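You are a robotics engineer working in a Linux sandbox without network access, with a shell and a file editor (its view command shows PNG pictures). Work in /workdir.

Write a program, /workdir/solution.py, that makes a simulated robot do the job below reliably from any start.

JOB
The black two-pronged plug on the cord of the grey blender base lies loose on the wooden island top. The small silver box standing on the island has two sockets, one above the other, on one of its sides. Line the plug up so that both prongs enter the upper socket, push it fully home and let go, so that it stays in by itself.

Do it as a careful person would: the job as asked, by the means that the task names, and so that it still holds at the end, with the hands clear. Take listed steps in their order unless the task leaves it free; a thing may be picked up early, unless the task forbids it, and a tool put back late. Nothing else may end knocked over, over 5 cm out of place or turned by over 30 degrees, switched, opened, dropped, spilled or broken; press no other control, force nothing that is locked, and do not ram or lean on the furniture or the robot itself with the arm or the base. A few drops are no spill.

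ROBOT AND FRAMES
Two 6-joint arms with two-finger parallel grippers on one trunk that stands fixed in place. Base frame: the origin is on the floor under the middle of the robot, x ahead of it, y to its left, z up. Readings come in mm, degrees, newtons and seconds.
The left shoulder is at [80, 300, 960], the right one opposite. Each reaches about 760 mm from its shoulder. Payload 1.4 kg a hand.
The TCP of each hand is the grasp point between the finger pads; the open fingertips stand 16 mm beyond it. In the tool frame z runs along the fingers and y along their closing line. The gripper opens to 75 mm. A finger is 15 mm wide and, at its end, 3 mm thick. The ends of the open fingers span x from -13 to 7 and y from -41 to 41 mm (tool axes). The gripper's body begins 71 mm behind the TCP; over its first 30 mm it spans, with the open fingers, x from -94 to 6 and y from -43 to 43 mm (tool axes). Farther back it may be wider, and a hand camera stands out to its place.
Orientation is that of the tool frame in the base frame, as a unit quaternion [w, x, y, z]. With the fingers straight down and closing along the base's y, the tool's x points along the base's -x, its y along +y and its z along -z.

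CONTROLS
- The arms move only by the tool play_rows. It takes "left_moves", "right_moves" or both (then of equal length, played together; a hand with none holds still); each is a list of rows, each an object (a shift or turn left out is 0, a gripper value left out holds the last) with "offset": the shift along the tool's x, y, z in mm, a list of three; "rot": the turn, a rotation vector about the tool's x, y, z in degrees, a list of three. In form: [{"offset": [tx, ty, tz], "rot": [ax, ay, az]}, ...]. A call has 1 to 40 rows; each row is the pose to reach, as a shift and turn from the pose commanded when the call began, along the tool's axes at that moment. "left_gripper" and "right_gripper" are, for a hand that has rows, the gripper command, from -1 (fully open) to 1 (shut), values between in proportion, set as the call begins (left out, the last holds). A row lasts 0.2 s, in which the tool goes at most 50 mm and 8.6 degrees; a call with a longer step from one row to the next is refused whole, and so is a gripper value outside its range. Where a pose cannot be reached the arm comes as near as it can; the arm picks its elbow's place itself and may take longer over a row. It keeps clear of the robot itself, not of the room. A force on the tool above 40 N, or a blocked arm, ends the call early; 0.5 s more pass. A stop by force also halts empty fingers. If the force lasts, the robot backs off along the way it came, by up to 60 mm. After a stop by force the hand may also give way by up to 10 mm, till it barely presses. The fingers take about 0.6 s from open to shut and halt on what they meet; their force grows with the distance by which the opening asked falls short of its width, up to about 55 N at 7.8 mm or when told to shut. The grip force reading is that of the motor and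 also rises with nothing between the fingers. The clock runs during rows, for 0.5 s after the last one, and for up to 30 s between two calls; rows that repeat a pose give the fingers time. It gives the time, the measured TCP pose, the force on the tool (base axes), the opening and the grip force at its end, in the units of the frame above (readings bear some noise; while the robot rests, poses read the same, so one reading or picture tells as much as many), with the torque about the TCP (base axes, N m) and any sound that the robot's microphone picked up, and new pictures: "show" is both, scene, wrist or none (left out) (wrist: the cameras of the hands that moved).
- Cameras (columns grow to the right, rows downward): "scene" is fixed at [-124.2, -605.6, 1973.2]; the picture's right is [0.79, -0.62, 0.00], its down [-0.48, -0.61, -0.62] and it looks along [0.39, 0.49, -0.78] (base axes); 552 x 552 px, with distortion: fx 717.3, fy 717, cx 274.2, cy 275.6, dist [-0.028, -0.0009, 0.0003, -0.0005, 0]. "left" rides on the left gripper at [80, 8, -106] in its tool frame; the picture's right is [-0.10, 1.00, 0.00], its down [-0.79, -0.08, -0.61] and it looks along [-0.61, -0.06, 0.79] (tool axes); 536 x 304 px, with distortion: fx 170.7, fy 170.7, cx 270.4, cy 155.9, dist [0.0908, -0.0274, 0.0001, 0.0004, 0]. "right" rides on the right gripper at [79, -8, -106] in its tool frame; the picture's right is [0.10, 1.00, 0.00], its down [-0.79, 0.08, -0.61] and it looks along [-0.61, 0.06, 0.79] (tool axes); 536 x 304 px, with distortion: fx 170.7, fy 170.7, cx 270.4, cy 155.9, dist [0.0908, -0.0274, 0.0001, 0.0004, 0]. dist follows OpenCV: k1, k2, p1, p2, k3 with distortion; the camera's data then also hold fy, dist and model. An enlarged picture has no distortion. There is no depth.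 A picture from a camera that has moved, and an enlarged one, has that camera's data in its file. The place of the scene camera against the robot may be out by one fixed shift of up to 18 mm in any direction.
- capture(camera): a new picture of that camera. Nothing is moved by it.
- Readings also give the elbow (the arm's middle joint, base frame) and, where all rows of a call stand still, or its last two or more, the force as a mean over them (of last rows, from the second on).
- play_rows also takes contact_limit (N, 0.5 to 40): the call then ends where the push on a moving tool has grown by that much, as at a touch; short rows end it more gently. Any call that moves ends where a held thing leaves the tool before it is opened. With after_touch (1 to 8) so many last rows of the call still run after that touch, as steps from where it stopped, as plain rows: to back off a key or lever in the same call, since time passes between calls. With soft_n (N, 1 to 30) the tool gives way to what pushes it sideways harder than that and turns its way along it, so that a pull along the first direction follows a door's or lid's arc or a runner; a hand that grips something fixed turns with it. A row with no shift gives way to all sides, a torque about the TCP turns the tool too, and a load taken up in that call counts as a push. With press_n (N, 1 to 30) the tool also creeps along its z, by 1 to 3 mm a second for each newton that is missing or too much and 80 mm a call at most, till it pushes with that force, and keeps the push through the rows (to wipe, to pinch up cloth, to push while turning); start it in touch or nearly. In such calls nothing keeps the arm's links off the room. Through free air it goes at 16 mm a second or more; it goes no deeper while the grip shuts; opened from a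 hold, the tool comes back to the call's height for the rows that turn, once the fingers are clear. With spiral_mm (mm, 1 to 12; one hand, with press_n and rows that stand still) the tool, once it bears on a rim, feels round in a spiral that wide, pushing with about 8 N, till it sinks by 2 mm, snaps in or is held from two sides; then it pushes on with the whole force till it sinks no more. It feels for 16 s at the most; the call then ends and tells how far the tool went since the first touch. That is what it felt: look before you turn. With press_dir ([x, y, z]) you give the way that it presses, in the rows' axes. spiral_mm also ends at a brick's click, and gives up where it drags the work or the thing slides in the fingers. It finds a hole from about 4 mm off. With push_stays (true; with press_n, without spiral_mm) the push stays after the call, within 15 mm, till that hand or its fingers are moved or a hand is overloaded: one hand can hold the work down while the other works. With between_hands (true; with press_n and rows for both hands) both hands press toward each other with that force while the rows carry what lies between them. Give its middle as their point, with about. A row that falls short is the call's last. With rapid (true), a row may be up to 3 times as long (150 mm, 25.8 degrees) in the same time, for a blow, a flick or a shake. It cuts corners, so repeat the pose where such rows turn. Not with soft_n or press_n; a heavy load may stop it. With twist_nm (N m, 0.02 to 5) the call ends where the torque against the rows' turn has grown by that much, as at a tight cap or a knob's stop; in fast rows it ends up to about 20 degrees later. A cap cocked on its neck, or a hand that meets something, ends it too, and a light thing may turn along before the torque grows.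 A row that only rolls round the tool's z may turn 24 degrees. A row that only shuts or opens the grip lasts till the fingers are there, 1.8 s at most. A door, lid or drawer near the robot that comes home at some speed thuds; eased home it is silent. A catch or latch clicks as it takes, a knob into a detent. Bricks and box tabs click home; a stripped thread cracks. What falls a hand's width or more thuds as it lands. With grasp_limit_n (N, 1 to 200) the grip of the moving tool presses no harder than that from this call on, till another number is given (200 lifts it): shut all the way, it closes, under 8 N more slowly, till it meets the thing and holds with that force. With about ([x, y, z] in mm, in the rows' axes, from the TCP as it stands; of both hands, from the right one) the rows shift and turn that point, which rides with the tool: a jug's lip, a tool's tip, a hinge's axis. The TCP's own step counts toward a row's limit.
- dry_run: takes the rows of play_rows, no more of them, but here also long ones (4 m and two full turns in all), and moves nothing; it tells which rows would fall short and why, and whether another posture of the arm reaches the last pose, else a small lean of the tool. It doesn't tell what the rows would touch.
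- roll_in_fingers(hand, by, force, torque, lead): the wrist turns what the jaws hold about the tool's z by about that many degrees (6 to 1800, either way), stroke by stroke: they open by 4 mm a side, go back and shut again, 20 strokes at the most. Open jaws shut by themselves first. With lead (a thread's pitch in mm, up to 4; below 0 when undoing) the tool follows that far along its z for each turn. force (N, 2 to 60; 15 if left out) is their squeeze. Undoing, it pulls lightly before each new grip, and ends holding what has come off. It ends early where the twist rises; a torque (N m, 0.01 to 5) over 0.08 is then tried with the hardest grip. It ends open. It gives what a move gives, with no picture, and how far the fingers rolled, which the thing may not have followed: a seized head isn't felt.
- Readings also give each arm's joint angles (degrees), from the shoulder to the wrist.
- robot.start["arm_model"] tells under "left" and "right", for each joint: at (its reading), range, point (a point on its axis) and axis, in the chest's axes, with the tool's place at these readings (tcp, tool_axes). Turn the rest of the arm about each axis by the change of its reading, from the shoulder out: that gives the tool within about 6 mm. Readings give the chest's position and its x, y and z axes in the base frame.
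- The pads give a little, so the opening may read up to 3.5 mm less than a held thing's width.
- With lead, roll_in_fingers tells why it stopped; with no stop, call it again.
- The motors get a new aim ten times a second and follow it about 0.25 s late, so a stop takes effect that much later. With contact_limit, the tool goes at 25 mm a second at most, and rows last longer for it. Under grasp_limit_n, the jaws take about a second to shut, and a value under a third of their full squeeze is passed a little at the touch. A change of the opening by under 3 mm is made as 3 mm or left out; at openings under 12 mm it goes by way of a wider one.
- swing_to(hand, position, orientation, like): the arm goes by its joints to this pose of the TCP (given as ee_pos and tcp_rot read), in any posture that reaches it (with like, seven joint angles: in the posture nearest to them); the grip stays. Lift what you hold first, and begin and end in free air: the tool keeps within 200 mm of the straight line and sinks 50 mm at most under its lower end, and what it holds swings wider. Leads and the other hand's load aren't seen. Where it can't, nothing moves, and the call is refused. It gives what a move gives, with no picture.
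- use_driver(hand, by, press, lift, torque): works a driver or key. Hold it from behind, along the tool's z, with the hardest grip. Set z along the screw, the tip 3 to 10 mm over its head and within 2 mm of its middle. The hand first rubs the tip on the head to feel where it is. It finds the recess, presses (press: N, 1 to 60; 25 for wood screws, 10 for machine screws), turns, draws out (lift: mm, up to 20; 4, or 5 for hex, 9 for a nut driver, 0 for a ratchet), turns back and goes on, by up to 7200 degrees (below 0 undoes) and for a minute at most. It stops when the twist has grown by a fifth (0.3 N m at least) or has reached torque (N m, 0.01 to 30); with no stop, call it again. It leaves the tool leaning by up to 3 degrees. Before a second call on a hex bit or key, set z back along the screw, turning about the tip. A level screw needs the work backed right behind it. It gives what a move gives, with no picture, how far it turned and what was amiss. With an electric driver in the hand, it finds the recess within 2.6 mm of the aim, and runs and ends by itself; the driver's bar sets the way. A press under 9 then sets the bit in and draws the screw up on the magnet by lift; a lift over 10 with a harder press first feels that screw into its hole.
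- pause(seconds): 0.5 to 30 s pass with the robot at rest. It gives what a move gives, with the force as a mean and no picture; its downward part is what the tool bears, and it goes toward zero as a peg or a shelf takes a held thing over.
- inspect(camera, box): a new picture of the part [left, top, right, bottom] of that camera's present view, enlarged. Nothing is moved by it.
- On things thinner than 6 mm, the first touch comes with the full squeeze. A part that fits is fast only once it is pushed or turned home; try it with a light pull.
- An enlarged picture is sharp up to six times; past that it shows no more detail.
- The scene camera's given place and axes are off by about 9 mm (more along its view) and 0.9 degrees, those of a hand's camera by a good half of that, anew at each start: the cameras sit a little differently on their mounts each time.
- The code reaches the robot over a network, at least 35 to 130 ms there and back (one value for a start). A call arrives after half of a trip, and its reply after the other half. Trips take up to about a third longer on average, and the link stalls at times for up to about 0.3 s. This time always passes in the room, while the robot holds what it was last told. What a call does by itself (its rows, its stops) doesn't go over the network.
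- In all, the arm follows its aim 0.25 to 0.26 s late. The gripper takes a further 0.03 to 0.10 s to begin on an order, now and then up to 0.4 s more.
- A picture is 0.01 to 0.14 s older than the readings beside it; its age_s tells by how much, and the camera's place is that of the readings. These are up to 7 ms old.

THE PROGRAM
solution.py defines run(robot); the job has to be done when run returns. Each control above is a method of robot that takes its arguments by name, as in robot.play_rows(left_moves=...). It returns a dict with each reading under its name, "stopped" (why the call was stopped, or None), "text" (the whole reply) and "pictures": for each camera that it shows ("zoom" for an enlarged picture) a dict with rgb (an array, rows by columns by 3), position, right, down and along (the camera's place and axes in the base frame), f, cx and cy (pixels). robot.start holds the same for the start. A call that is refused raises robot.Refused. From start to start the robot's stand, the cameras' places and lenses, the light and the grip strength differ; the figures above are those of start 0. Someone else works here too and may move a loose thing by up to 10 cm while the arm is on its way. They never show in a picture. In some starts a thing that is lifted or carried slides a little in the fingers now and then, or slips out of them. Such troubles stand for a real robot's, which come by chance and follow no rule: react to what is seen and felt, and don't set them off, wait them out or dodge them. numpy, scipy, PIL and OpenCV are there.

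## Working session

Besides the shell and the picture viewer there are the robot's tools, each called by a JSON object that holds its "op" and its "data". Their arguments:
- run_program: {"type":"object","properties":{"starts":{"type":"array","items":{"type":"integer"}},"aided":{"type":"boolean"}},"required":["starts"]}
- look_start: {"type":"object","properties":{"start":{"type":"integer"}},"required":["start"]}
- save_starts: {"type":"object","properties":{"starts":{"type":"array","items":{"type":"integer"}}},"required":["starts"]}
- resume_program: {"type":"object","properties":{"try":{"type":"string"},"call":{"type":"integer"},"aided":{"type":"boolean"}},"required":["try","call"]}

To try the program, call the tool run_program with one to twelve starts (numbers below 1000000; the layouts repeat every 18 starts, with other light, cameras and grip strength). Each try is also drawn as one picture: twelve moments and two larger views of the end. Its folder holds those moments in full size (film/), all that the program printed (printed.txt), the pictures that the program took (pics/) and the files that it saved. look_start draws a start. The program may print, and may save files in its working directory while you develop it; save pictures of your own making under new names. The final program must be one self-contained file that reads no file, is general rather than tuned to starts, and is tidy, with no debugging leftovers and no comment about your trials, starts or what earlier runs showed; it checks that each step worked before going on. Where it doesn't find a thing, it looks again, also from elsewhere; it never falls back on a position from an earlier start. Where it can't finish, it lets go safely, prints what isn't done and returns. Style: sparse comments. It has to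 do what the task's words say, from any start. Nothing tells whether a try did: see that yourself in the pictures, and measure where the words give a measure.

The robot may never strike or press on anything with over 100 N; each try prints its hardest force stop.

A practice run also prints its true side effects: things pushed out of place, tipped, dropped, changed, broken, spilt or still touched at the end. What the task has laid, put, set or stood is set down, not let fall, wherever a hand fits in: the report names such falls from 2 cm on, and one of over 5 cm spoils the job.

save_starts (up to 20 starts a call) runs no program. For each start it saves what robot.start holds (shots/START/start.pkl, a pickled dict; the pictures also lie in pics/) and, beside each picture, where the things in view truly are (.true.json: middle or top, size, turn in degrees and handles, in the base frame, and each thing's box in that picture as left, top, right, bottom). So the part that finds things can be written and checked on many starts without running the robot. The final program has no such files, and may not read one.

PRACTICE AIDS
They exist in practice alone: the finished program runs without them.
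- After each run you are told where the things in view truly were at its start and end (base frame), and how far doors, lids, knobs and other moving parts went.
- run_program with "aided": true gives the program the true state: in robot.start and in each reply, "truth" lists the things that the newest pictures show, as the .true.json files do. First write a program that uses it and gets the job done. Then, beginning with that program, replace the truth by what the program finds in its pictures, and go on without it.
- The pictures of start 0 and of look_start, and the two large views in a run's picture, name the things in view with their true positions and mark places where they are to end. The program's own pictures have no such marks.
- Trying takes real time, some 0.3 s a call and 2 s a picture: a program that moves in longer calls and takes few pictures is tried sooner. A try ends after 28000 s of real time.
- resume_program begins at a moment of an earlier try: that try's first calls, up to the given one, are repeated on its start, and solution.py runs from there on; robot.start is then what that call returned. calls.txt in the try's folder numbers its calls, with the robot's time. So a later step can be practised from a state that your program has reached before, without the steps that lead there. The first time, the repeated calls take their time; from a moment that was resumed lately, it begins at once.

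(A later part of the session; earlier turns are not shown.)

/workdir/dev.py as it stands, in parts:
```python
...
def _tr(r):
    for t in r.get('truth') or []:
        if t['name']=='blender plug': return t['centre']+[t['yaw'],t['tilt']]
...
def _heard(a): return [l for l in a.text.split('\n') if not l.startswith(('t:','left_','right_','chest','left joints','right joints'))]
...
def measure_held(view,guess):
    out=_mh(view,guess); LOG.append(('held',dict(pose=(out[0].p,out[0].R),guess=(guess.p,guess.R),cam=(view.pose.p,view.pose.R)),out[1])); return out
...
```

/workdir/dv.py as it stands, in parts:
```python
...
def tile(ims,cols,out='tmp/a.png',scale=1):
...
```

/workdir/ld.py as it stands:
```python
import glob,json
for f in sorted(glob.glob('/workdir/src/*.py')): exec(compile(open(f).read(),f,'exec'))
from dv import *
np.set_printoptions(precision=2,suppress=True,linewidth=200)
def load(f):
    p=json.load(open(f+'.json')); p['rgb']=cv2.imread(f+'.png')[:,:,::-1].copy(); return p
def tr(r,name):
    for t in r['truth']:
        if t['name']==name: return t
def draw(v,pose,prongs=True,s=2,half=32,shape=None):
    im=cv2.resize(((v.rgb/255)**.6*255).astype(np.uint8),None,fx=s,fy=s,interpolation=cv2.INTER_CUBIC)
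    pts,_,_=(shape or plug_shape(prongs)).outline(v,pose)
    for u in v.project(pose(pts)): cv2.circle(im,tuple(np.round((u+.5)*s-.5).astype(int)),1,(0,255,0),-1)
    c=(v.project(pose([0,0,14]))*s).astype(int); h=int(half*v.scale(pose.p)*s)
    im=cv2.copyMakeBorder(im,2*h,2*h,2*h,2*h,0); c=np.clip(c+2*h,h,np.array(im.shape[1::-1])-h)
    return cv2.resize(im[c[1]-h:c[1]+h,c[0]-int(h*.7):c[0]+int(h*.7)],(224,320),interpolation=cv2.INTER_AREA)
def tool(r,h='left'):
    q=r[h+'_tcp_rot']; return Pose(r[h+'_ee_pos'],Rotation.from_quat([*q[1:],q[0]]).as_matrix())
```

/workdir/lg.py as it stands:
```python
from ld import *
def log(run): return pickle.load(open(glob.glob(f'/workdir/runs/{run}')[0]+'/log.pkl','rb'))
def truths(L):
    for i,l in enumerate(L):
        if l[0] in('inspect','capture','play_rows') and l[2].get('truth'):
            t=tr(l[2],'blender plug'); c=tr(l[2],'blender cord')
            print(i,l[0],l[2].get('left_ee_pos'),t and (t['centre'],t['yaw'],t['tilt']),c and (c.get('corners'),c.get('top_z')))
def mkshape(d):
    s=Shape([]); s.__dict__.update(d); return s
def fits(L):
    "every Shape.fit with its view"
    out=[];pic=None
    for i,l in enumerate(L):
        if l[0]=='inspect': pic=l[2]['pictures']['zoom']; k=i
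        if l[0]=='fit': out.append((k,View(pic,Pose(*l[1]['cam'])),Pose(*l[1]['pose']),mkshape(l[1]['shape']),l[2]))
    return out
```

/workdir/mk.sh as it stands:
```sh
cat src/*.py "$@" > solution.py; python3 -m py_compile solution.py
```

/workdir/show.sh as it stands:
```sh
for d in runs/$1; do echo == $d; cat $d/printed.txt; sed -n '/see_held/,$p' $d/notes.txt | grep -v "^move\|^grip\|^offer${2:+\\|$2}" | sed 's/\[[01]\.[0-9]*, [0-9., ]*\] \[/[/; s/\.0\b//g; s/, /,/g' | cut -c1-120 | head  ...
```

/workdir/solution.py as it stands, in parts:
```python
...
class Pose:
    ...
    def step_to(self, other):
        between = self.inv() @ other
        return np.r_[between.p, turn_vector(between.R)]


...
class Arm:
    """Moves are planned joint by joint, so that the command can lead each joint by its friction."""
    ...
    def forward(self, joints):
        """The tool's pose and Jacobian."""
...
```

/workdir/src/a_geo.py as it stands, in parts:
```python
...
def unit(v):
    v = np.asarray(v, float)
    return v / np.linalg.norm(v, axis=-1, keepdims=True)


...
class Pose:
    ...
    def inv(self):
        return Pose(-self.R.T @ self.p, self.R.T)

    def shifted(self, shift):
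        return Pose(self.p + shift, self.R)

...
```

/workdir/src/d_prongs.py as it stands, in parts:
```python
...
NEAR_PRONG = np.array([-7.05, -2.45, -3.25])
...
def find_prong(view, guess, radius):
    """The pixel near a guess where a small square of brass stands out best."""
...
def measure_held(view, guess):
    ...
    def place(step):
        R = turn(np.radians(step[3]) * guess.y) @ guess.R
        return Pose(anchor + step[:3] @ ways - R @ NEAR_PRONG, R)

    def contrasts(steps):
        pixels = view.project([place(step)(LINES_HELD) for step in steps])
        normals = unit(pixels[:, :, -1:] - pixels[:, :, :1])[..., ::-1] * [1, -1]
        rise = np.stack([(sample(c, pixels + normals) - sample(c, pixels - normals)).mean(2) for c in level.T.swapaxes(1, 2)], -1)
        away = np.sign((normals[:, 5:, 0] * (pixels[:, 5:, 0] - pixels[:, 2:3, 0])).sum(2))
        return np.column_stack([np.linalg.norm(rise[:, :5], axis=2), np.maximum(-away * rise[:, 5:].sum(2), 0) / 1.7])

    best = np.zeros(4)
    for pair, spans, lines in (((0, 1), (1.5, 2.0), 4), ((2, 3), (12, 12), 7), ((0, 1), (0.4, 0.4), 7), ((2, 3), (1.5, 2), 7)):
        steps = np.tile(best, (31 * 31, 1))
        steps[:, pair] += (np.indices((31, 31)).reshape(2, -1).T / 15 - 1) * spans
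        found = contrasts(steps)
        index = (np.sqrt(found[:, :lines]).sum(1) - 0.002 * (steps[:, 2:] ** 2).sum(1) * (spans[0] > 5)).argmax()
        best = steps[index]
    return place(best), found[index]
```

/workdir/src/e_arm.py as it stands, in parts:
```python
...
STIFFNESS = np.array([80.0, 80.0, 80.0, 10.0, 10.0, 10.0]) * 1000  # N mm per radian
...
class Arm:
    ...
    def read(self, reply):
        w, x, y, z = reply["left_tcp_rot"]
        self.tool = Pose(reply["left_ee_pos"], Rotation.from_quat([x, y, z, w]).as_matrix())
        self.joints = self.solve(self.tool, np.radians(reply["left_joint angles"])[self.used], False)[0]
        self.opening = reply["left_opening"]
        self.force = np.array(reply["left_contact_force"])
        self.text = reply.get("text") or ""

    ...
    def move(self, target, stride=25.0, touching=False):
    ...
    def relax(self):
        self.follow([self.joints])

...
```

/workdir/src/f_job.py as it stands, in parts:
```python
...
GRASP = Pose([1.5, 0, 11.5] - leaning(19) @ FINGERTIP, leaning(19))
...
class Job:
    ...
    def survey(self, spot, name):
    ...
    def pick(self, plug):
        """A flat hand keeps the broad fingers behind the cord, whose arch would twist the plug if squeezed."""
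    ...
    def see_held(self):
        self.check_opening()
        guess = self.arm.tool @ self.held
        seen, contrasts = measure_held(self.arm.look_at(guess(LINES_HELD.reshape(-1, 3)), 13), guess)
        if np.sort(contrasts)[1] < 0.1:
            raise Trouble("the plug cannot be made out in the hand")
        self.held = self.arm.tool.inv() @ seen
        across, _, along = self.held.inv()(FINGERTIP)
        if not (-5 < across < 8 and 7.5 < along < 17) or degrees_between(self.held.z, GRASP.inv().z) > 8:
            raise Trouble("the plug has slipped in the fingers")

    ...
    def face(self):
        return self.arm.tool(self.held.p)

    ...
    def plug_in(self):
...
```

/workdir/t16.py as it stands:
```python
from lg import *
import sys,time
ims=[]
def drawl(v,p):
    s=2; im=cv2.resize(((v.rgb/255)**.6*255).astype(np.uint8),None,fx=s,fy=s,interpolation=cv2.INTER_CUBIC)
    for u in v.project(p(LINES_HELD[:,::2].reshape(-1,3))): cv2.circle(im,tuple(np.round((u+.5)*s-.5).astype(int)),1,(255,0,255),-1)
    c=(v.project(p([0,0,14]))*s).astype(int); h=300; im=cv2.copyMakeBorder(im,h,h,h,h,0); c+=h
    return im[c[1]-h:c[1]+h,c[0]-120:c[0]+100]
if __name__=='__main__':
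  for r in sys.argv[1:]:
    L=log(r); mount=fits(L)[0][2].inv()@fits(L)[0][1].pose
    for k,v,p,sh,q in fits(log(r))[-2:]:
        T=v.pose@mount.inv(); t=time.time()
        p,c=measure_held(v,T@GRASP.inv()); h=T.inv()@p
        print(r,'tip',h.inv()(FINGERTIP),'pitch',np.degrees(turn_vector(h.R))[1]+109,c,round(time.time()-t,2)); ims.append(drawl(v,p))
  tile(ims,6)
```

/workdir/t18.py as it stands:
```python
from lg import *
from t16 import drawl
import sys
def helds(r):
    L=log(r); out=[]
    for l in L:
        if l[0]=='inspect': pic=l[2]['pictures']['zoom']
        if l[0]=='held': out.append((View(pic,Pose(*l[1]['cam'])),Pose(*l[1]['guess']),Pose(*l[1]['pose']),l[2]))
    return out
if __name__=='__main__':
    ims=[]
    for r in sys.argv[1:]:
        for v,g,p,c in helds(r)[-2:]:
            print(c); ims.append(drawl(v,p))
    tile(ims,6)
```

View /workdir/tmp/a.png

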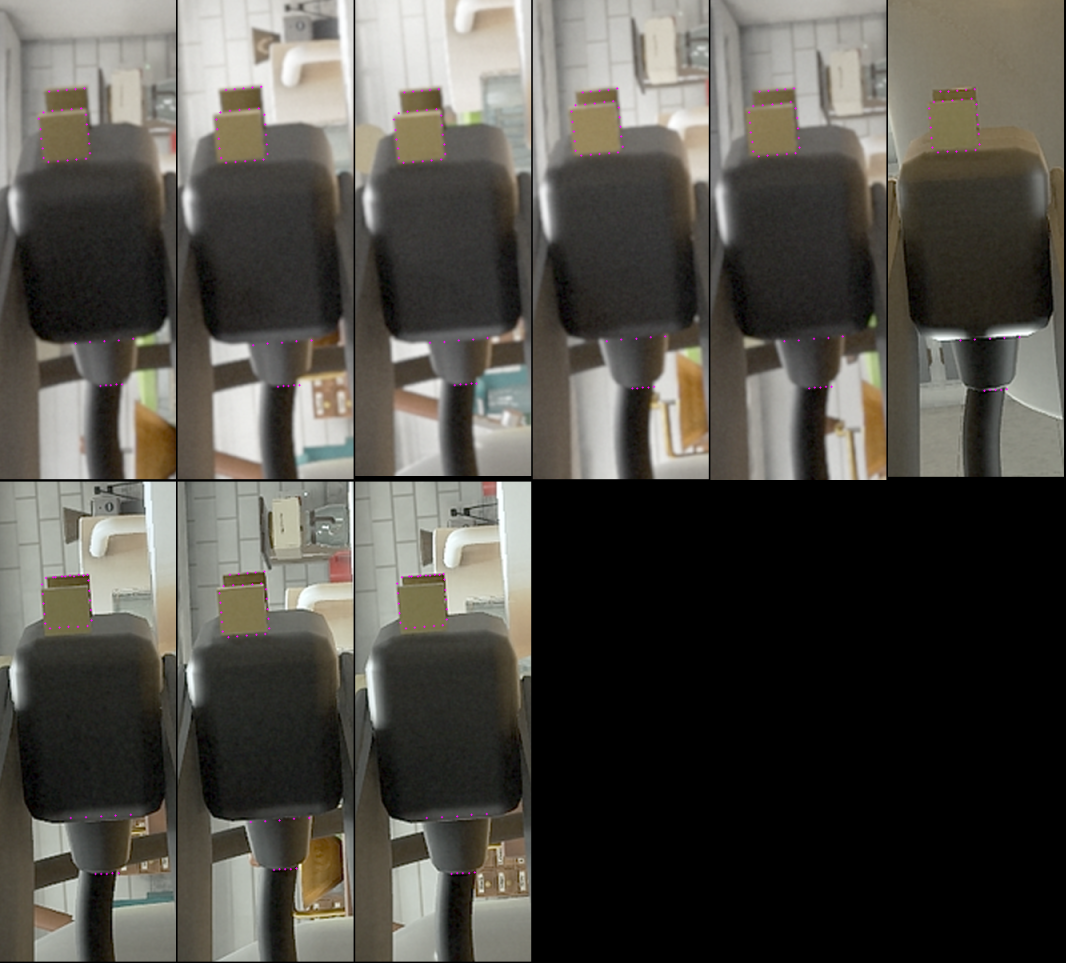

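```bash
cd /workdir && cat > t24.py <<'E'
from lg import *
import sys
class R: pass
for run in sys.argv[1:]:
    L=log(run); r=R(); r.start=L[0][2]; a=Arm(r); print(run); prev=None
    for i,l in enumerate(L):
        if l[0]=='play_rows': t0=prev['t'] if prev else 0; rep=prev=l[2]
        if l[0]=='joints': J=l[1]
        if l[0]=='note' and l[1]=='press' and l[2][0]>5:
            c=a.forward(J['cmd'])[0]; m=a.forward(J['q0'] if rep['stopped'] else J['q1'])[0]; s=m.step_to(c)
            print(l[2][0],'err mm',round(np.linalg.norm(s[:3])),'deg',round(np.degrees(np.linalg.norm(s[3:])),1),np.degrees(J['cmd']-(J['q0'] if rep['stopped'] else J['q1'])).round(1),'dt',round(rep['t']-t0,1),rep['stopped'],rep['left_contact_force'],rep['left_moment'])
E
python3 t24.py 019_start1 022_start1 023_start2 023_start3 | cut -c1-170 | sed -n '9,40p'; grep -l "press_n" runs/00*/solution.py; grep -h -B1 -A3 -i "snap" runs/00[3-9]*/printed.txt | cut -c1-200 | head -30
```

```text
37 err mm 74 deg 12.8 [ 4.3  0.7 -1.3  0.5 -8.5  0.1] dt 1.4 None [-1.9, 14.8, 0.8] [0.0, 0.03, -0.09]
41 err mm 82 deg 14.0 [ 4.9  0.7 -1.3  0.5 -9.2  0.1] dt 1.3 None [-2.8, 16.3, -0.3] [-0.04, 0.0, -0.17]
022_start1
8 err mm 55 deg 10.4 [ 2.9  0.2 -1.   0.6 -7.5  0.1] dt 1.3 None [-14.7, 20.6, 0.8] [-0.16, -0.11, 0.03]
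14 err mm 94 deg 17.5 [  5.1   0.5  -1.5   0.6 -12.5   0.2] dt 1.4 None [-15.4, 25.1, 1.3] [0.13, 0.24, 0.37]
023_start2
10 err mm 60 deg 11.9 [ 3.2 -0.2 -1.4 -0.5 -8.6  0.1] dt 1.4 None [1.5, 7.9, -1.7] [0.09, 0.14, 0.03]
16 err mm 98 deg 19.6 [  5.2  -0.4  -2.   -0.8 -14.1   0.1] dt 1.9 stopped in row 4 (left hand): the arm was blocked; the commanded pose is now the measured one [2.7, -0.
023_start3
10 err mm 56 deg 11.9 [ 3.   0.3 -1.2  0.6 -8.9  0.2] dt 1.4 None [-0.7, 10.8, 0.0] [0.0, 0.03, 0.04]
16 err mm 88 deg 19.1 [  4.6   0.5  -1.8   0.9 -14.5   0.4] dt 1.4 None [-0.7, 16.7, 0.2] [0.0, 0.09, 0.19]
21 err mm 115 deg 25.1 [  6.    0.5  -2.1   1.2 -19.    0.4] dt 1.4 None [0.8, 21.3, -0.1] [-0.07, 0.04, 0.19]
25 err mm 139 deg 30.1 [  7.3   0.6  -2.5   1.3 -22.8   0.4] dt 1.8 stopped in row 4 (left hand): the arm was blocked; the commanded pose is now the measured one [-1.1, 2
10 err mm 55 deg 11.6 [ 3.   0.3 -1.3  0.5 -8.6  0.2] dt 1.4 None [-1.8, 10.7, -0.4] [0.04, 0.05, 0.17]
16 err mm 87 deg 18.5 [  4.8   0.4  -1.8   1.1 -13.8   0.2] dt 1.3 None [2.2, 14.0, -0.4] [0.08, 0.11, 0.22]
21 err mm 114 deg 24.4 [  6.2   0.5  -2.3   1.4 -18.2   0.2] dt 1.4 None [-0.8, 19.4, -0.6] [0.0, 0.08, 0.36]
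25 err mm 137 deg 29.3 [  7.5   0.6  -2.6   1.6 -21.9   0.3] dt 1.9 stopped in row 4 (left hand): the arm was blocked; the commanded pose is now the measured one [-0.1, 1
24 l at [491.3 -46.5 985.2] err [11.4 26.4 -3.1] [0.2 0.6 1.4] F [-12.2, 22.6, 1.3] J [28, 34, 0, 119, -62, 68, 90] op 19.4 52.7  ([490.0, -55.0, 989.0], 180.0, 89)
    > heard: snap
25 l at [491.  -46.9 985.1] err [12.6 30.  -3.2] [0.1 0.5 1.6] F [-10.8, 24.5, 0.6] J [28, 34, 0, 119, -63, 69, 90] op 19.4 52.1  ([490.0, -55.0, 989.0], 180.0, 89)
27 l at [491.9 -44.1 984.8] err [ 0.9  2.8 -0.3] [-0.   0.6  1.2] F [-7.1, 5.5, 1.6] J [28, 34, 0, 119, -63, 68, 90] op 19.4 52.1  ([490.0, -55.0, 989.0], 180.0, 89)
28 l at [492.3 -43.9 984.8] err [-0.2 -1.  -0.3] [-0.1  0.7  1. ] F [-4.8, 2.7, 0.1] J [28, 34, 0, 119, -63, 67, 90] op 19.4 51.8  ([490.0, -55.0, 989.0], 180.0, 89)
```

```bash
cd /workdir && python3 - <<'E'
s=open('src/d_prongs.py').read()
a=s.index('    best = np.zeros(4)')
s=s[:a]+'''    best = np.zeros(4)
    for pair, spans, lines in (((0, 1), (1.5, 2.0), 5), ((2, 3), (12, 12), 7), ((0, 1), (0.6, 1.5), 7), ((2, 3), (3, 4), 7),
                               ((0, 1), (0.3, 0.3), 7)):
        steps = np.tile(best, (25 * 25, 1))
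        steps[:, pair] += (np.indices((25, 25)).reshape(2, -1).T / 12 - 1) * spans
        found = contrasts(steps)
        index = (np.sqrt(found[:, :lines]).sum(1) - 0.002 * (steps[:, 2:] ** 2).sum(1)).argmax()
        best = steps[index]
    return place(best), found[index]

'''
open('src/d_prongs.py','w').write(s)
E
cat > t21.py <<'E'
from t18 import *
import glob,os,time
ims=[]; rows=[]
for pat in sys.argv[1:]:
  for d in sorted(glob.glob('runs/'+pat)):
    r=os.path.basename(d)
    for k,(v,g,p,c) in enumerate(helds(r)):
        px,b=find_prong(v,g(NEAR_PRONG),(4,14)); q,c2=measure_held(v,g)
        st=(g.step_to(q)*[1,1,1,57,57,57])[[0,1,2,4]]
        rows.append((np.sqrt(c2).mean(),r,k,round(b,2),np.round(c2,2),np.round(st,1),drawl(v,q)))
rows.sort(key=lambda r:r[0])
for r in rows[:10]: print(round(r[0],2),*r[1:6])
S=np.array([r[5] for r in rows if r[2]>0]); print(len(rows),'median abs',np.median(np.abs(S),0),'90%',np.percentile(np.abs(S),90,axis=0))
tile([r[6] for r in rows[:8]],8,scale=.7)
E
python3 t21.py '02[23]*' '018_start2' '017_start0'
cat > x5.py <<'E'

def _run(robot):
    job=Job(robot); arm=job.arm
    arm.move(arm.tool.shifted(90*Z))
    job.socket=job.survey(job.spot_socket,"socket")
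    job.pick(job.survey(job.spot_plug,"plug"))
    job.plug_in()
    n=job.socket.z
    def goal(N,q,face,only=None):
        tool,jac=arm.forward(q); f=-N*n; tq=jac.T@np.r_[f,np.cross(face-tool.p,f)]
        return q+tq/STIFFNESS
    def go(g,rows,repeat,**o):
        s=arm.joints+arm.lead; start=arm.forward(s)[0]; cmds=[s+(g-s)*i/rows for i in range(1,rows+1)]+[g]*repeat
        st=[start.step_to(arm.forward(j)[0]) for j in cmds]
        r=robot.play_rows(left_moves=[{"offset":x[:3].tolist(),"rot":np.degrees(x[3:]).tolist()} for x in st],**o)
        arm.read(r); arm.lead=np.zeros(6) if r['stopped'] else g-arm.joints
        e=arm.tool.step_to(arm.forward(g)[0])
        print(r['t'],round(np.linalg.norm(e[:3])),round(np.degrees(np.linalg.norm(e[3:])),1),r['left_contact_force'],np.round(arm.tool.p,1),_tr(r),(r['stopped'] or '')[:50],[h for h in _heard(arm) if 'stop' not in h])
        return r['stopped']
    arm.relax(); q,face=arm.joints,job.face()
    print('slow'); go(goal(10,q,face),3,1)
    for N in np.arange(12,30,1.):
        if go(goal(N,q,face),1,2): break
    go(q,3,1)
    for rows,N in (4,30),(8,30):
        print('ramp',rows,N); go(goal(N,q,face),rows,0); go(q,4,1)
    for N,P in (20,20),(28,28),(14,28):
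        print('press_n',N,P); go(goal(N,q,face),8,5,press_n=P,press_dir=(-n@arm.tool.R).tolist())
        r=robot.pause(seconds=0.5); print(r['left_contact_force'],r['left_ee_pos']); go(q,4,1); arm.lead=np.zeros(6)
E
sh mk.sh dev.py x5.py
```

```text
0.5 017_start0 1 0.28 [0.28 0.46 0.02 1.11 1.06 0.   0.  ] [ -6.5  -0.4   8.8 -11.9]
0.52 018_start2 11 0.25 [0.32 0.2  0.03 1.61 0.73 0.02 0.04] [-1.6 -0.2  3.2 -7.3]
0.53 018_start2 8 0.29 [0.23 0.23 0.21 1.64 0.06 0.45 0.01] [ 1.  -0.4  2.4  3. ]
0.53 023_start0 2 0.5 [0.2  0.19 0.36 0.51 0.8  0.   0.4 ] [ 0.5 -0.1  0.1  0. ]
0.54 023_start0 3 0.51 [0.23 0.2  0.36 0.47 0.76 0.   0.46] [-0.5  0.  -0.1  0.3]
0.54 023_start0 18 0.49 [0.24 0.15 0.46 0.45 0.73 0.   0.51] [-0.  -0.3 -0.1  0. ]
0.54 022_start0 0 0.49 [0.3  0.45 0.72 0.   0.   1.22 0.31] [ -4.5   0.7 -13.5   4. ]
0.56 018_start2 10 0.28 [0.2  0.17 0.28 1.62 0.15 0.46 0.03] [ 2.8 -0.5  3.1  0.7]
0.56 023_start0 10 0.5 [0.13 0.42 0.52 0.48 0.82 0.   0.38] [-0.2  0.3 -0.   0. ]
0.56 023_start0 4 0.5 [0.22 0.32 0.3  0.58 0.8  0.   0.51] [0.  0.3 0.  0. ]
90 median abs [0.2 0.1 0.1 0.3] 90% [3.62 0.4  1.   1.  ]
```

View /workdir/tmp/a.png

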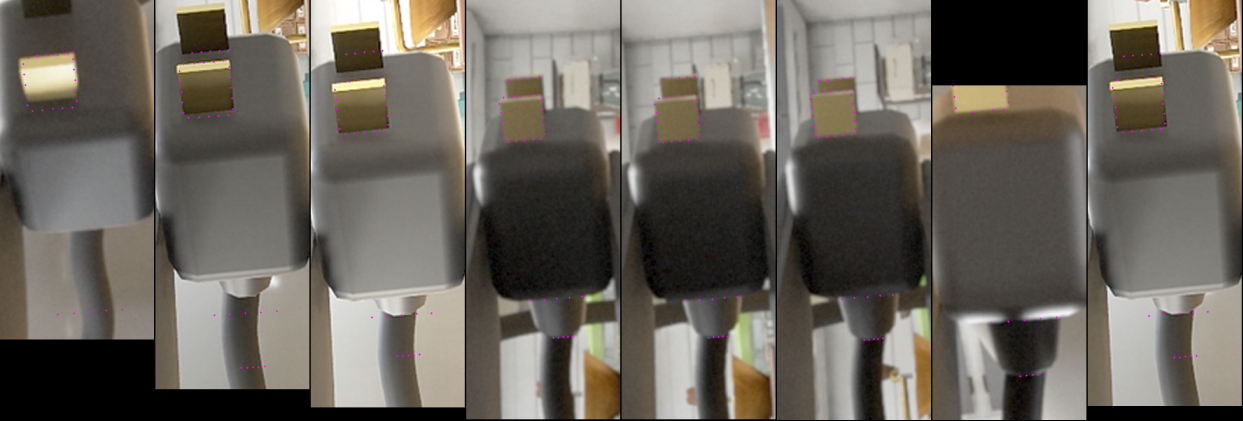

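```bash
cd /workdir && sed -i 's/if np.sort(contrasts)\[1\] < 0.1:/if contrasts[-1] < 0.15 or np.sort(contrasts[:5])[1] < 0.1:/' src/f_job.py && sh mk.sh dev.py x5.py
```

```text
(no output)
```

{"op": "run_program", "data": {"starts": [1], "aided": true}}

```text
start 1: the program ran to its end; ended at 86 s after 86 calls; force stops 0; side effects: blender plug is still touched; picture: runs/024_start1/film.png
truly, at the start (base frame, mm): blender plug middle [600.0, 100.0, 918.0], turned -179.0 degrees; island outlet upper socket middle [590.0, -76.0, 998.0], turned -180.0 degrees; wind-up timer middle [629.0, 372.0, 942.0], turned 20.0 degrees; timer dial middle [639.0, 345.0, 944.0], turned to 0.0 degrees (shut 0.0, open 300.0); thing middle [590.0, -130.0, 965.0], turned -180.0 degrees; blender cord middle [657.0, 57.0, 949.0]; blender middle [780.0, 150.0, 975.0], turned -180.0 degrees; blender drive middle [780.0, 150.0, 1046.0], turned to -0.0 degrees (shut 0.0, open 180.0)
truly, at the end (base frame, mm): blender plug middle [590.0, -55.0, 989.0], turned 180.0 degrees; island outlet upper socket middle [590.0, -76.0, 998.0], turned -180.0 degrees; thing middle [590.0, -130.0, 965.0], turned -180.0 degrees; blender cord middle [666.0, 12.0, 972.0]; kitchen scale middle [820.0, -50.0, 909.0], turned 0.0 degrees; blender middle [780.0, 150.0, 975.0], turned 180.0 degrees; blender drive middle [780.0, 150.0, 1046.0], turned to 0.0 degrees (shut 0.0, open 180.0); kitchen scale tare button middle [875.0, -136.0, 919.0], slid to -0.0 (shut 0.0, open 2.0); blender speed dial middle [780.0, 243.0, 985.0], turned to 0.0 degrees (shut 0.0, open 120.0); timer dial middle [639.0, 345.0, 944.0], turned to 0.0 degrees (shut 0.0, open 300.0); steel mixing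 bowl middle [1000.0, -100.0, 938.0], turned 180.0 degrees; wind-up timer middle [629.0, 372.0, 942.0], turned 20.0 degrees
truly, parts that move: timer dial turns from 0 (shut) to 300 (open) degrees: 0 at the start, 0 to 0 on the way, 0 at the end; blender drive turns from 0 (shut) to 180 (open) degrees: -0 at the start, -0 to -0 on the way, 0 at the end; blender speed dial turns from 0 (shut) to 120 (open) degrees: 0 at the start, 0 to 0 on the way, 0 at the end; kitchen scale tare button slides from 0 (shut) to 2 (open) mm: -0 at the start, -0 to -0 on the way, -0 at the end
slow
80.5 65 12.0 [2.7, 6.9, 0.5] [583.3 -62.4 983.2] [590.0, -55.0, 989.0, 180.0, 90]  []
81.7 78 14.5 [4.9, 7.9, -0.3] [582.5 -62.9 983.8] [590.0, -55.0, 989.0, 180.0, 90]  []
82.8 85 15.7 [3.8, 8.3, -0.6] [582.2 -63.2 983.9] [590.0, -55.0, 989.0, 180.0, 90]  []
84.5 98 18.9 [3.7, -5.2, -1.4] [585.5 -58.6 981.9] [590.0, -55.0, 989.0, 180.0, 90] stopped in row 3 (left hand): the arm was blocked; []
85.8 1 0.5 [2.6, -2.3, -0.2] [587.  -56.7 982.1] [590.0, -55.0, 989.0, 180.0, 90]  []
ramp 4 30
Traceback (most recent call last):
  File "solution.py", line 930, in run
    try: _run(Spy(robot))
         ~~~~^^^^^^^^^^^^
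  File "solution.py", line 961, in _run
    print('ramp',rows,N); go(goal(N,q,face),rows,0); go(q,4,1)
                          ~~^^^^^^^^^^^^^^^^^^^^^^^
  File "solution.py", line 950, in go
    r=robot.play_rows(left_moves=[{"offset":x[:3].tolist(),"rot":np.degrees(x[3:]).tolist()} for x in st],**o)
  File "solution.py", line 875, in f
    out=getattr(s._r,n)(**kw); LOG.append((n,kw,out))
Refused: row 1 steps farther than a row can; nothing moved
```

```bash
cd /workdir && sh show.sh '024*' 'see_held tip\|turn_joint [35]' 30 | tail -22
```

```text
Refused: row 1 steps farther than a row can; nothing moved
see_socket [601.8,-74,980.7] [-0,0.5,-0.3] h 107.5 face [13.8,-2.7,81.8]
see_socket [600.2,-76.3,981] [0.1,0.4,-0.4] h 85.6 face [1.7,0.6,65.5]
see_socket [600,-76.2,981.5] [0.2,0.5,-0.4] h 66.5 face [-1.8,-1.6,55.7]
see_socket [600,-76,981.9] [0.2,0.3,-0.3] h 54.7 face [0.4,-7.2,48.9]
see_socket [599.4,-75.8,982] [0.3,0.3,-0.2] h 42.5 face [-0.9,-0.3,42.1]
see_socket [599.1,-75.9,981.6] [0.3,0.2,-0.2] h 31.9 face [-0.7,0.8,35.8]
line_up drift [1.26,-0.542,-0.882]
take_aim [0. 0.] miss [-5.9,0.3,11.5] [594,-43,991,179,90]
turn_joint 0 2.16 [581.6,-58.2,984] [586,-55,991,179,91] F [-0.7,2.1,-0.6]
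enter False [-7.8,3.2,0.4] [595,-54,993,-178,91]
take_aim [-3.  0.] miss [-7.5,0.3,9.6] [596,-45,990,179,91]
turn_joint 0 1.95 [584.5,-58.3,985.1] [589,-55,992,179,91] F [0.5,1.9,-0.9]
enter True [-2.2,-1.5,-0.7] [590,-55,989,-180,90]
press 10 [583.4,-62.2,983.4,-59.9,82,-81.5] F [-6,15.3,1.9] None [590,-55,989,180,90]
press 16 [581.7,-64.4,984.2,-59.5,82.2,-81.9] F [-2.4,18.7,-0.3] None [590,-55,989,180,90]
press 21 [585.3,-59,982.2,-60.9,80.9,-79.9] F [3.7,-4.1,-0.6] stopped in row 4 (left hand): the arm was blocked; the com
press 0 [586.9,-56.9,981.9,-60.5,81.2,-80.2] F [0.8,-1.4,-1] None [590,-55,989,180,90] stops so far: 1
press 3 [588.7,-54.8,981.6,-60.8,81.1,-79.9] F [0.4,-3.7,0.6] None [590,-55,989,180,90] stops so far: 1
push_home True [-3.8,-1.5,1.2] [590,-55,989,180,90]
```

```bash
cd /workdir && grep -n -A7 'turn_joint 0 1.95' runs/024_start1/notes.txt | cut -c1-170; grep -B9 'put_back' runs/023_start0/notes.txt | head -10 | cut -c1-130;  grep -B9 'put_back' runs/023_start3/notes.txt | tail -10 | cut -c1-130; tail -12 runs/024_start1/calls.txt | tr '\n' ';'
cat > x5.py <<'E'

def _run(robot):
    now=robot.start; robot.start=dict(pickle.load(open('/workdir/shots/1/start.pkl','rb')))
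    arm=Arm(robot); arm.read(now); robot.capture(camera='scene')
    n=Y
    def goal(N,q,face,R=0):
        tool,jac=arm.forward(q); f=-N*n+R*unit(np.cross(Z,jac[:3,0])*-1)*np.sign(-np.cross(Z,jac[:3,0])[0]); tq=jac.T@np.r_[f,np.cross(face-tool.p,f)]
        return q+tq/STIFFNESS
    def go(g,rows,repeat,**o):
        s=arm.joints+arm.lead; start=arm.forward(s)[0]; cmds=[s+(g-s)*i/rows for i in range(1,rows+1)]+[g]*repeat
        st=[start.step_to(arm.forward(j)[0]) for j in cmds]
        r=robot.play_rows(left_moves=[{"offset":x[:3].tolist(),"rot":np.degrees(x[3:]).tolist()} for x in st],**o)
        arm.read(r); arm.lead=np.zeros(6) if r['stopped'] else g-arm.joints
        e=arm.tool.step_to(arm.forward(g)[0])
        print(r['t'],round(np.linalg.norm(e[:3])),round(np.degrees(np.linalg.norm(e[3:])),1),r['left_contact_force'],np.round(arm.tool.p,1),_tr(r),(r['stopped'] or '')[:50],[h[:150] for h in _heard(arm) if 'stop' not in h])
        return r['stopped']
    q=arm.joints; face=arm.tool(GRASP.inv().p)
    for rows,N in (7,33),(14,33):
        print('ramp',rows,N); go(goal(N,q,face),rows,0); go(q,7,1)
    for N,P in (20,20),(28,28),(12,28):
        print('press_n',N,P); go(goal(N,q,face),8,8,press_n=P,press_dir=(-n@arm.tool.R).tolist())
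        arm.lead=np.zeros(6); go(arm.joints,1,1)
        print(robot.pause(seconds=0.5)['left_contact_force']); 
        if np.linalg.norm(arm.force)>9: arm.lead=goal(N,q,face)-arm.joints
        go(q,7,1); arm.lead=np.zeros(6)
E
sh mk.sh dev.py x5.py
```

```text
70:turn_joint 0 1.95 [584.5, -58.3, 985.1] [589.0, -55.0, 992.0, 179.0, 91] F [0.5, 1.9, -0.9]
71-move [586.1, -58.8, 982.0] err [1.6, 5.5, -3.1] [590.0, -55.0, 989.0, -180.0, 90] F [-9.8, 8.6, 2.0] heard: snap
72-move [586.3, -59.2, 982.0] err [0.2, 9.6, 0.1] [590.0, -55.0, 989.0, -180.0, 90] F [-10.3, 10.8, 0.6]
73-enter True [-2.2, -1.5, -0.7] [590.0, -55.0, 989.0, -180.0, 90]
74-press 10 [583.4, -62.2, 983.4, -59.9, 82.0, -81.5] F [-6.0, 15.3, 1.9] None [590.0, -55.0, 989.0, 180.0, 90]
75-press 16 [581.7, -64.4, 984.2, -59.5, 82.2, -81.9] F [-2.4, 18.7, -0.3] None [590.0, -55.0, 989.0, 180.0, 90]
76-press 21 [585.3, -59.0, 982.2, -60.9, 80.9, -79.9] F [3.7, -4.1, -0.6] stopped in row 4 (left hand): the arm was blocked; the commanded pose is now the measured one [5
77-press 0 [586.9, -56.9, 981.9, -60.5, 81.2, -80.2] F [0.8, -1.4, -1.0] None [590.0, -55.0, 989.0, 180.0, 90] stops so far: 1
see_socket TROUBLE the socket is not where it was seen
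line_up TROUBLE the socket is not where it was seen
move [476.5, 43.1, 982.2] err [-1.6, -1.0, -4.1] [479.0, 42.0, 988.0, 177.0, 92] F [4.5, -2.8, -5.3]
move [495.9, 98.5, 957.4] err [-0.3, -1.0, 6.3] [500.0, 98.0, 968.0, -179.0, 8] F [-5.5, 4.5, -1.1]
move [497.6, 100.1, 909.2] err [1.4, 0.6, 3.1] [501.0, 98.0, 920.0, -179.0, 8] F [-2.7, 2.6, 1.9]
grip 32 32.1 None [501.0, 93.0, 918.0, 169.0, 0]
grip 55 55.1 None [500.0, 83.0, 918.0, 168.0, 1]
move [423.3, 98.9, 975.9] err [1.1, -2.0, 2.2] [489.0, 82.0, 918.0, 174.0, 1] F [3.5, -0.8, -0.5]
let_go [489.0, 82.0, 918.0, 174.0, 1]
put_back [489.0, 82.0, 918.0, 174.0, 1]
see_held TROUBLE the plug cannot be made out in the hand
line_up TROUBLE the plug cannot be made out in the hand
move [476.0, 44.5, 994.0] err [1.1, -0.6, -3.3] [496.0, 42.0, 988.0, 180.0, 90] F [2.3, -1.3, -2.1] stops so far: 2
move [471.5, 57.5, 970.4] err [-1.0, 0.8, 3.9] [485.0, 61.0, 967.0, 179.0, 2] F [-2.6, 4.0, -1.6] stops so far: 2
move [473.8, 56.1, 925.7] err [1.3, -0.6, 4.2] [487.0, 59.0, 923.0, 180.0, 2] F [-0.4, 0.2, 2.0] stops so far: 2
grip 32 32.4 None [486.0, 53.0, 918.0, 179.0, 1] stops so far: 2
grip 55 55.4 None [485.0, 43.0, 918.0, -176.0, 0] stops so far: 2
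move [398.9, 57.0, 992.8] err [1.0, -1.7, 1.7] [485.0, 48.0, 920.0, -177.0, 16] F [2.6, -1.7, -0.5] stops so far: 2
let_go [485.0, 48.0, 920.0, -177.0, 16]
put_back [485.0, 48.0, 920.0, -177.0, 16]
74 71.2 s play_rows;75 72.6 s play_rows;76 74.5 s play_rows;77 75.8 s play_rows;78 77.2 s play_rows;79 78.2 s play_rows;80 79.1 s play_rows;81 80.5 s play_rows;82 81.7 s play_rows;83 82.8 s play_rows;84 84.5 s play_rows;85 85.8 s play_rows;
```

{"op": "resume_program", "data": {"try": "024_start1", "call": 85, "aided": true}}

```text
start 1: the program ran to its end; ended at 118 s after 17 calls; force stops 1, the hardest at 40 N; side effects: blender plug is still touched; picture: runs/025_start1/film.png
truly, at the start (base frame, mm): blender plug middle [600.0, 100.0, 918.0], turned -179.0 degrees; island outlet upper socket middle [590.0, -76.0, 998.0], turned -180.0 degrees; wind-up timer middle [629.0, 372.0, 942.0], turned 20.0 degrees; timer dial middle [639.0, 345.0, 944.0], turned to 0.0 degrees (shut 0.0, open 300.0); thing middle [590.0, -130.0, 965.0], turned -180.0 degrees; blender cord middle [657.0, 57.0, 949.0]; blender middle [780.0, 150.0, 975.0], turned -180.0 degrees; blender drive middle [780.0, 150.0, 1046.0], turned to -0.0 degrees (shut 0.0, open 180.0)
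truly, at the end (base frame, mm): blender plug middle [611.0, -53.0, 984.0], turned -167.0 degrees; island outlet upper socket middle [590.0, -76.0, 998.0], turned -180.0 degrees; thing middle [590.0, -130.0, 965.0], turned -180.0 degrees; blender cord middle [671.0, 10.0, 971.0]; kitchen scale middle [820.0, -50.0, 909.0], turned 0.0 degrees; blender middle [780.0, 150.0, 975.0], turned 180.0 degrees; blender drive middle [780.0, 150.0, 1046.0], turned to 0.0 degrees (shut 0.0, open 180.0); kitchen scale tare button middle [875.0, -136.0, 919.0], slid to -0.0 (shut 0.0, open 2.0); timer dial middle [639.0, 345.0, 944.0], turned to 0.0 degrees (shut 0.0, open 300.0); steel mixing bowl middle [1000.0, -100.0, 938.0], turned 180.0 degrees; wind-up timer middle [629.0, 372.0, 942.0], turned 20.0 degrees
truly, parts that move: timer dial turns from 0 (shut) to 300 (open) degrees: 0 at the start, 0 to 0 on the way, 0 at the end; blender drive turns from 0 (shut) to 180 (open) degrees: -0 at the start, -0 to -0 on the way, 0 at the end; kitchen scale tare button slides from 0 (shut) to 2 (open) mm: -0 at the start, -0 to -0 on the way, -0 at the end
ramp 7 33
88.2 228 45.2 [7.9, -4.1, -1.9] [584.9 -59.2 982.5] [590.0, -55.0, 989.0, 180.0, 90] stopped in row 7 (left hand): the arm was blocked; []
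90.3 0 0.8 [3.5, -3.6, 0.4] [586.6 -56.9 982. ] [590.0, -55.0, 989.0, 180.0, 90]  []
ramp 14 33
93.7 238 46.8 [-0.3, 1.1, -0.4] [588.2 -48.7 979.1] [593.0, -43.0, 986.0, -175.0, 90] stopped in row 14 (left hand): the arm was blocked ['heard: pop']
95.9 5 2.9 [-2.7, 4.3, 0.8] [583.  -59.  979.3] [588.0, -55.0, 986.0, 179.0, 90]  []
press_n 20 20
99.7 128 23.2 [-5.8, 30.8, 0.4] [580.1 -68.8 981.8] [591.0, -55.0, 985.0, -180.0, 90]  []
100.6 0 0.0 [-5.1, 31.3, -1.1] [580.2 -68.8 981.8] [591.0, -55.0, 985.0, -180.0, 90]  []
[-5.7, 31.2, 0.0]
103.8 6 0.7 [-5.0, 9.9, 0.2] [590.4 -61.  979.6] [596.0, -54.0, 986.0, -177.0, 90]  []
press_n 28 28
105.8 197 40.8 [-4.0, 3.8, 1.0] [588.8 -59.3 972.6] [594.0, -54.0, 979.0, -175.0, 89] stopped in row 8 (left hand): the force on the too []
106.8 1 1.9 [-0.8, 2.2, -0.9] [589.6 -59.1 972.8] [595.0, -54.0, 979.0, -177.0, 89]  []
[-1.2, 2.3, -1.6]
110.0 10 2.8 [3.6, -2.3, -3.3] [589.2 -58.2 972.6] [594.0, -55.0, 979.0, 179.0, 90]  []
press_n 12 28
113.8 87 25.2 [-10.2, 28.3, -0.2] [601.4 -68.1 980.8] [611.0, -53.0, 984.0, -168.0, 90]  []
114.7 0 0.2 [-9.3, 29.6, -0.7] [601.5 -68.1 980.9] [611.0, -53.0, 984.0, -168.0, 90]  []
[-10.3, 28.5, 0.2]
118.0 19 10.4 [-1.3, 11.9, -0.4] [604.6 -63.5 979.5] [611.0, -53.0, 984.0, -167.0, 90]  []
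```

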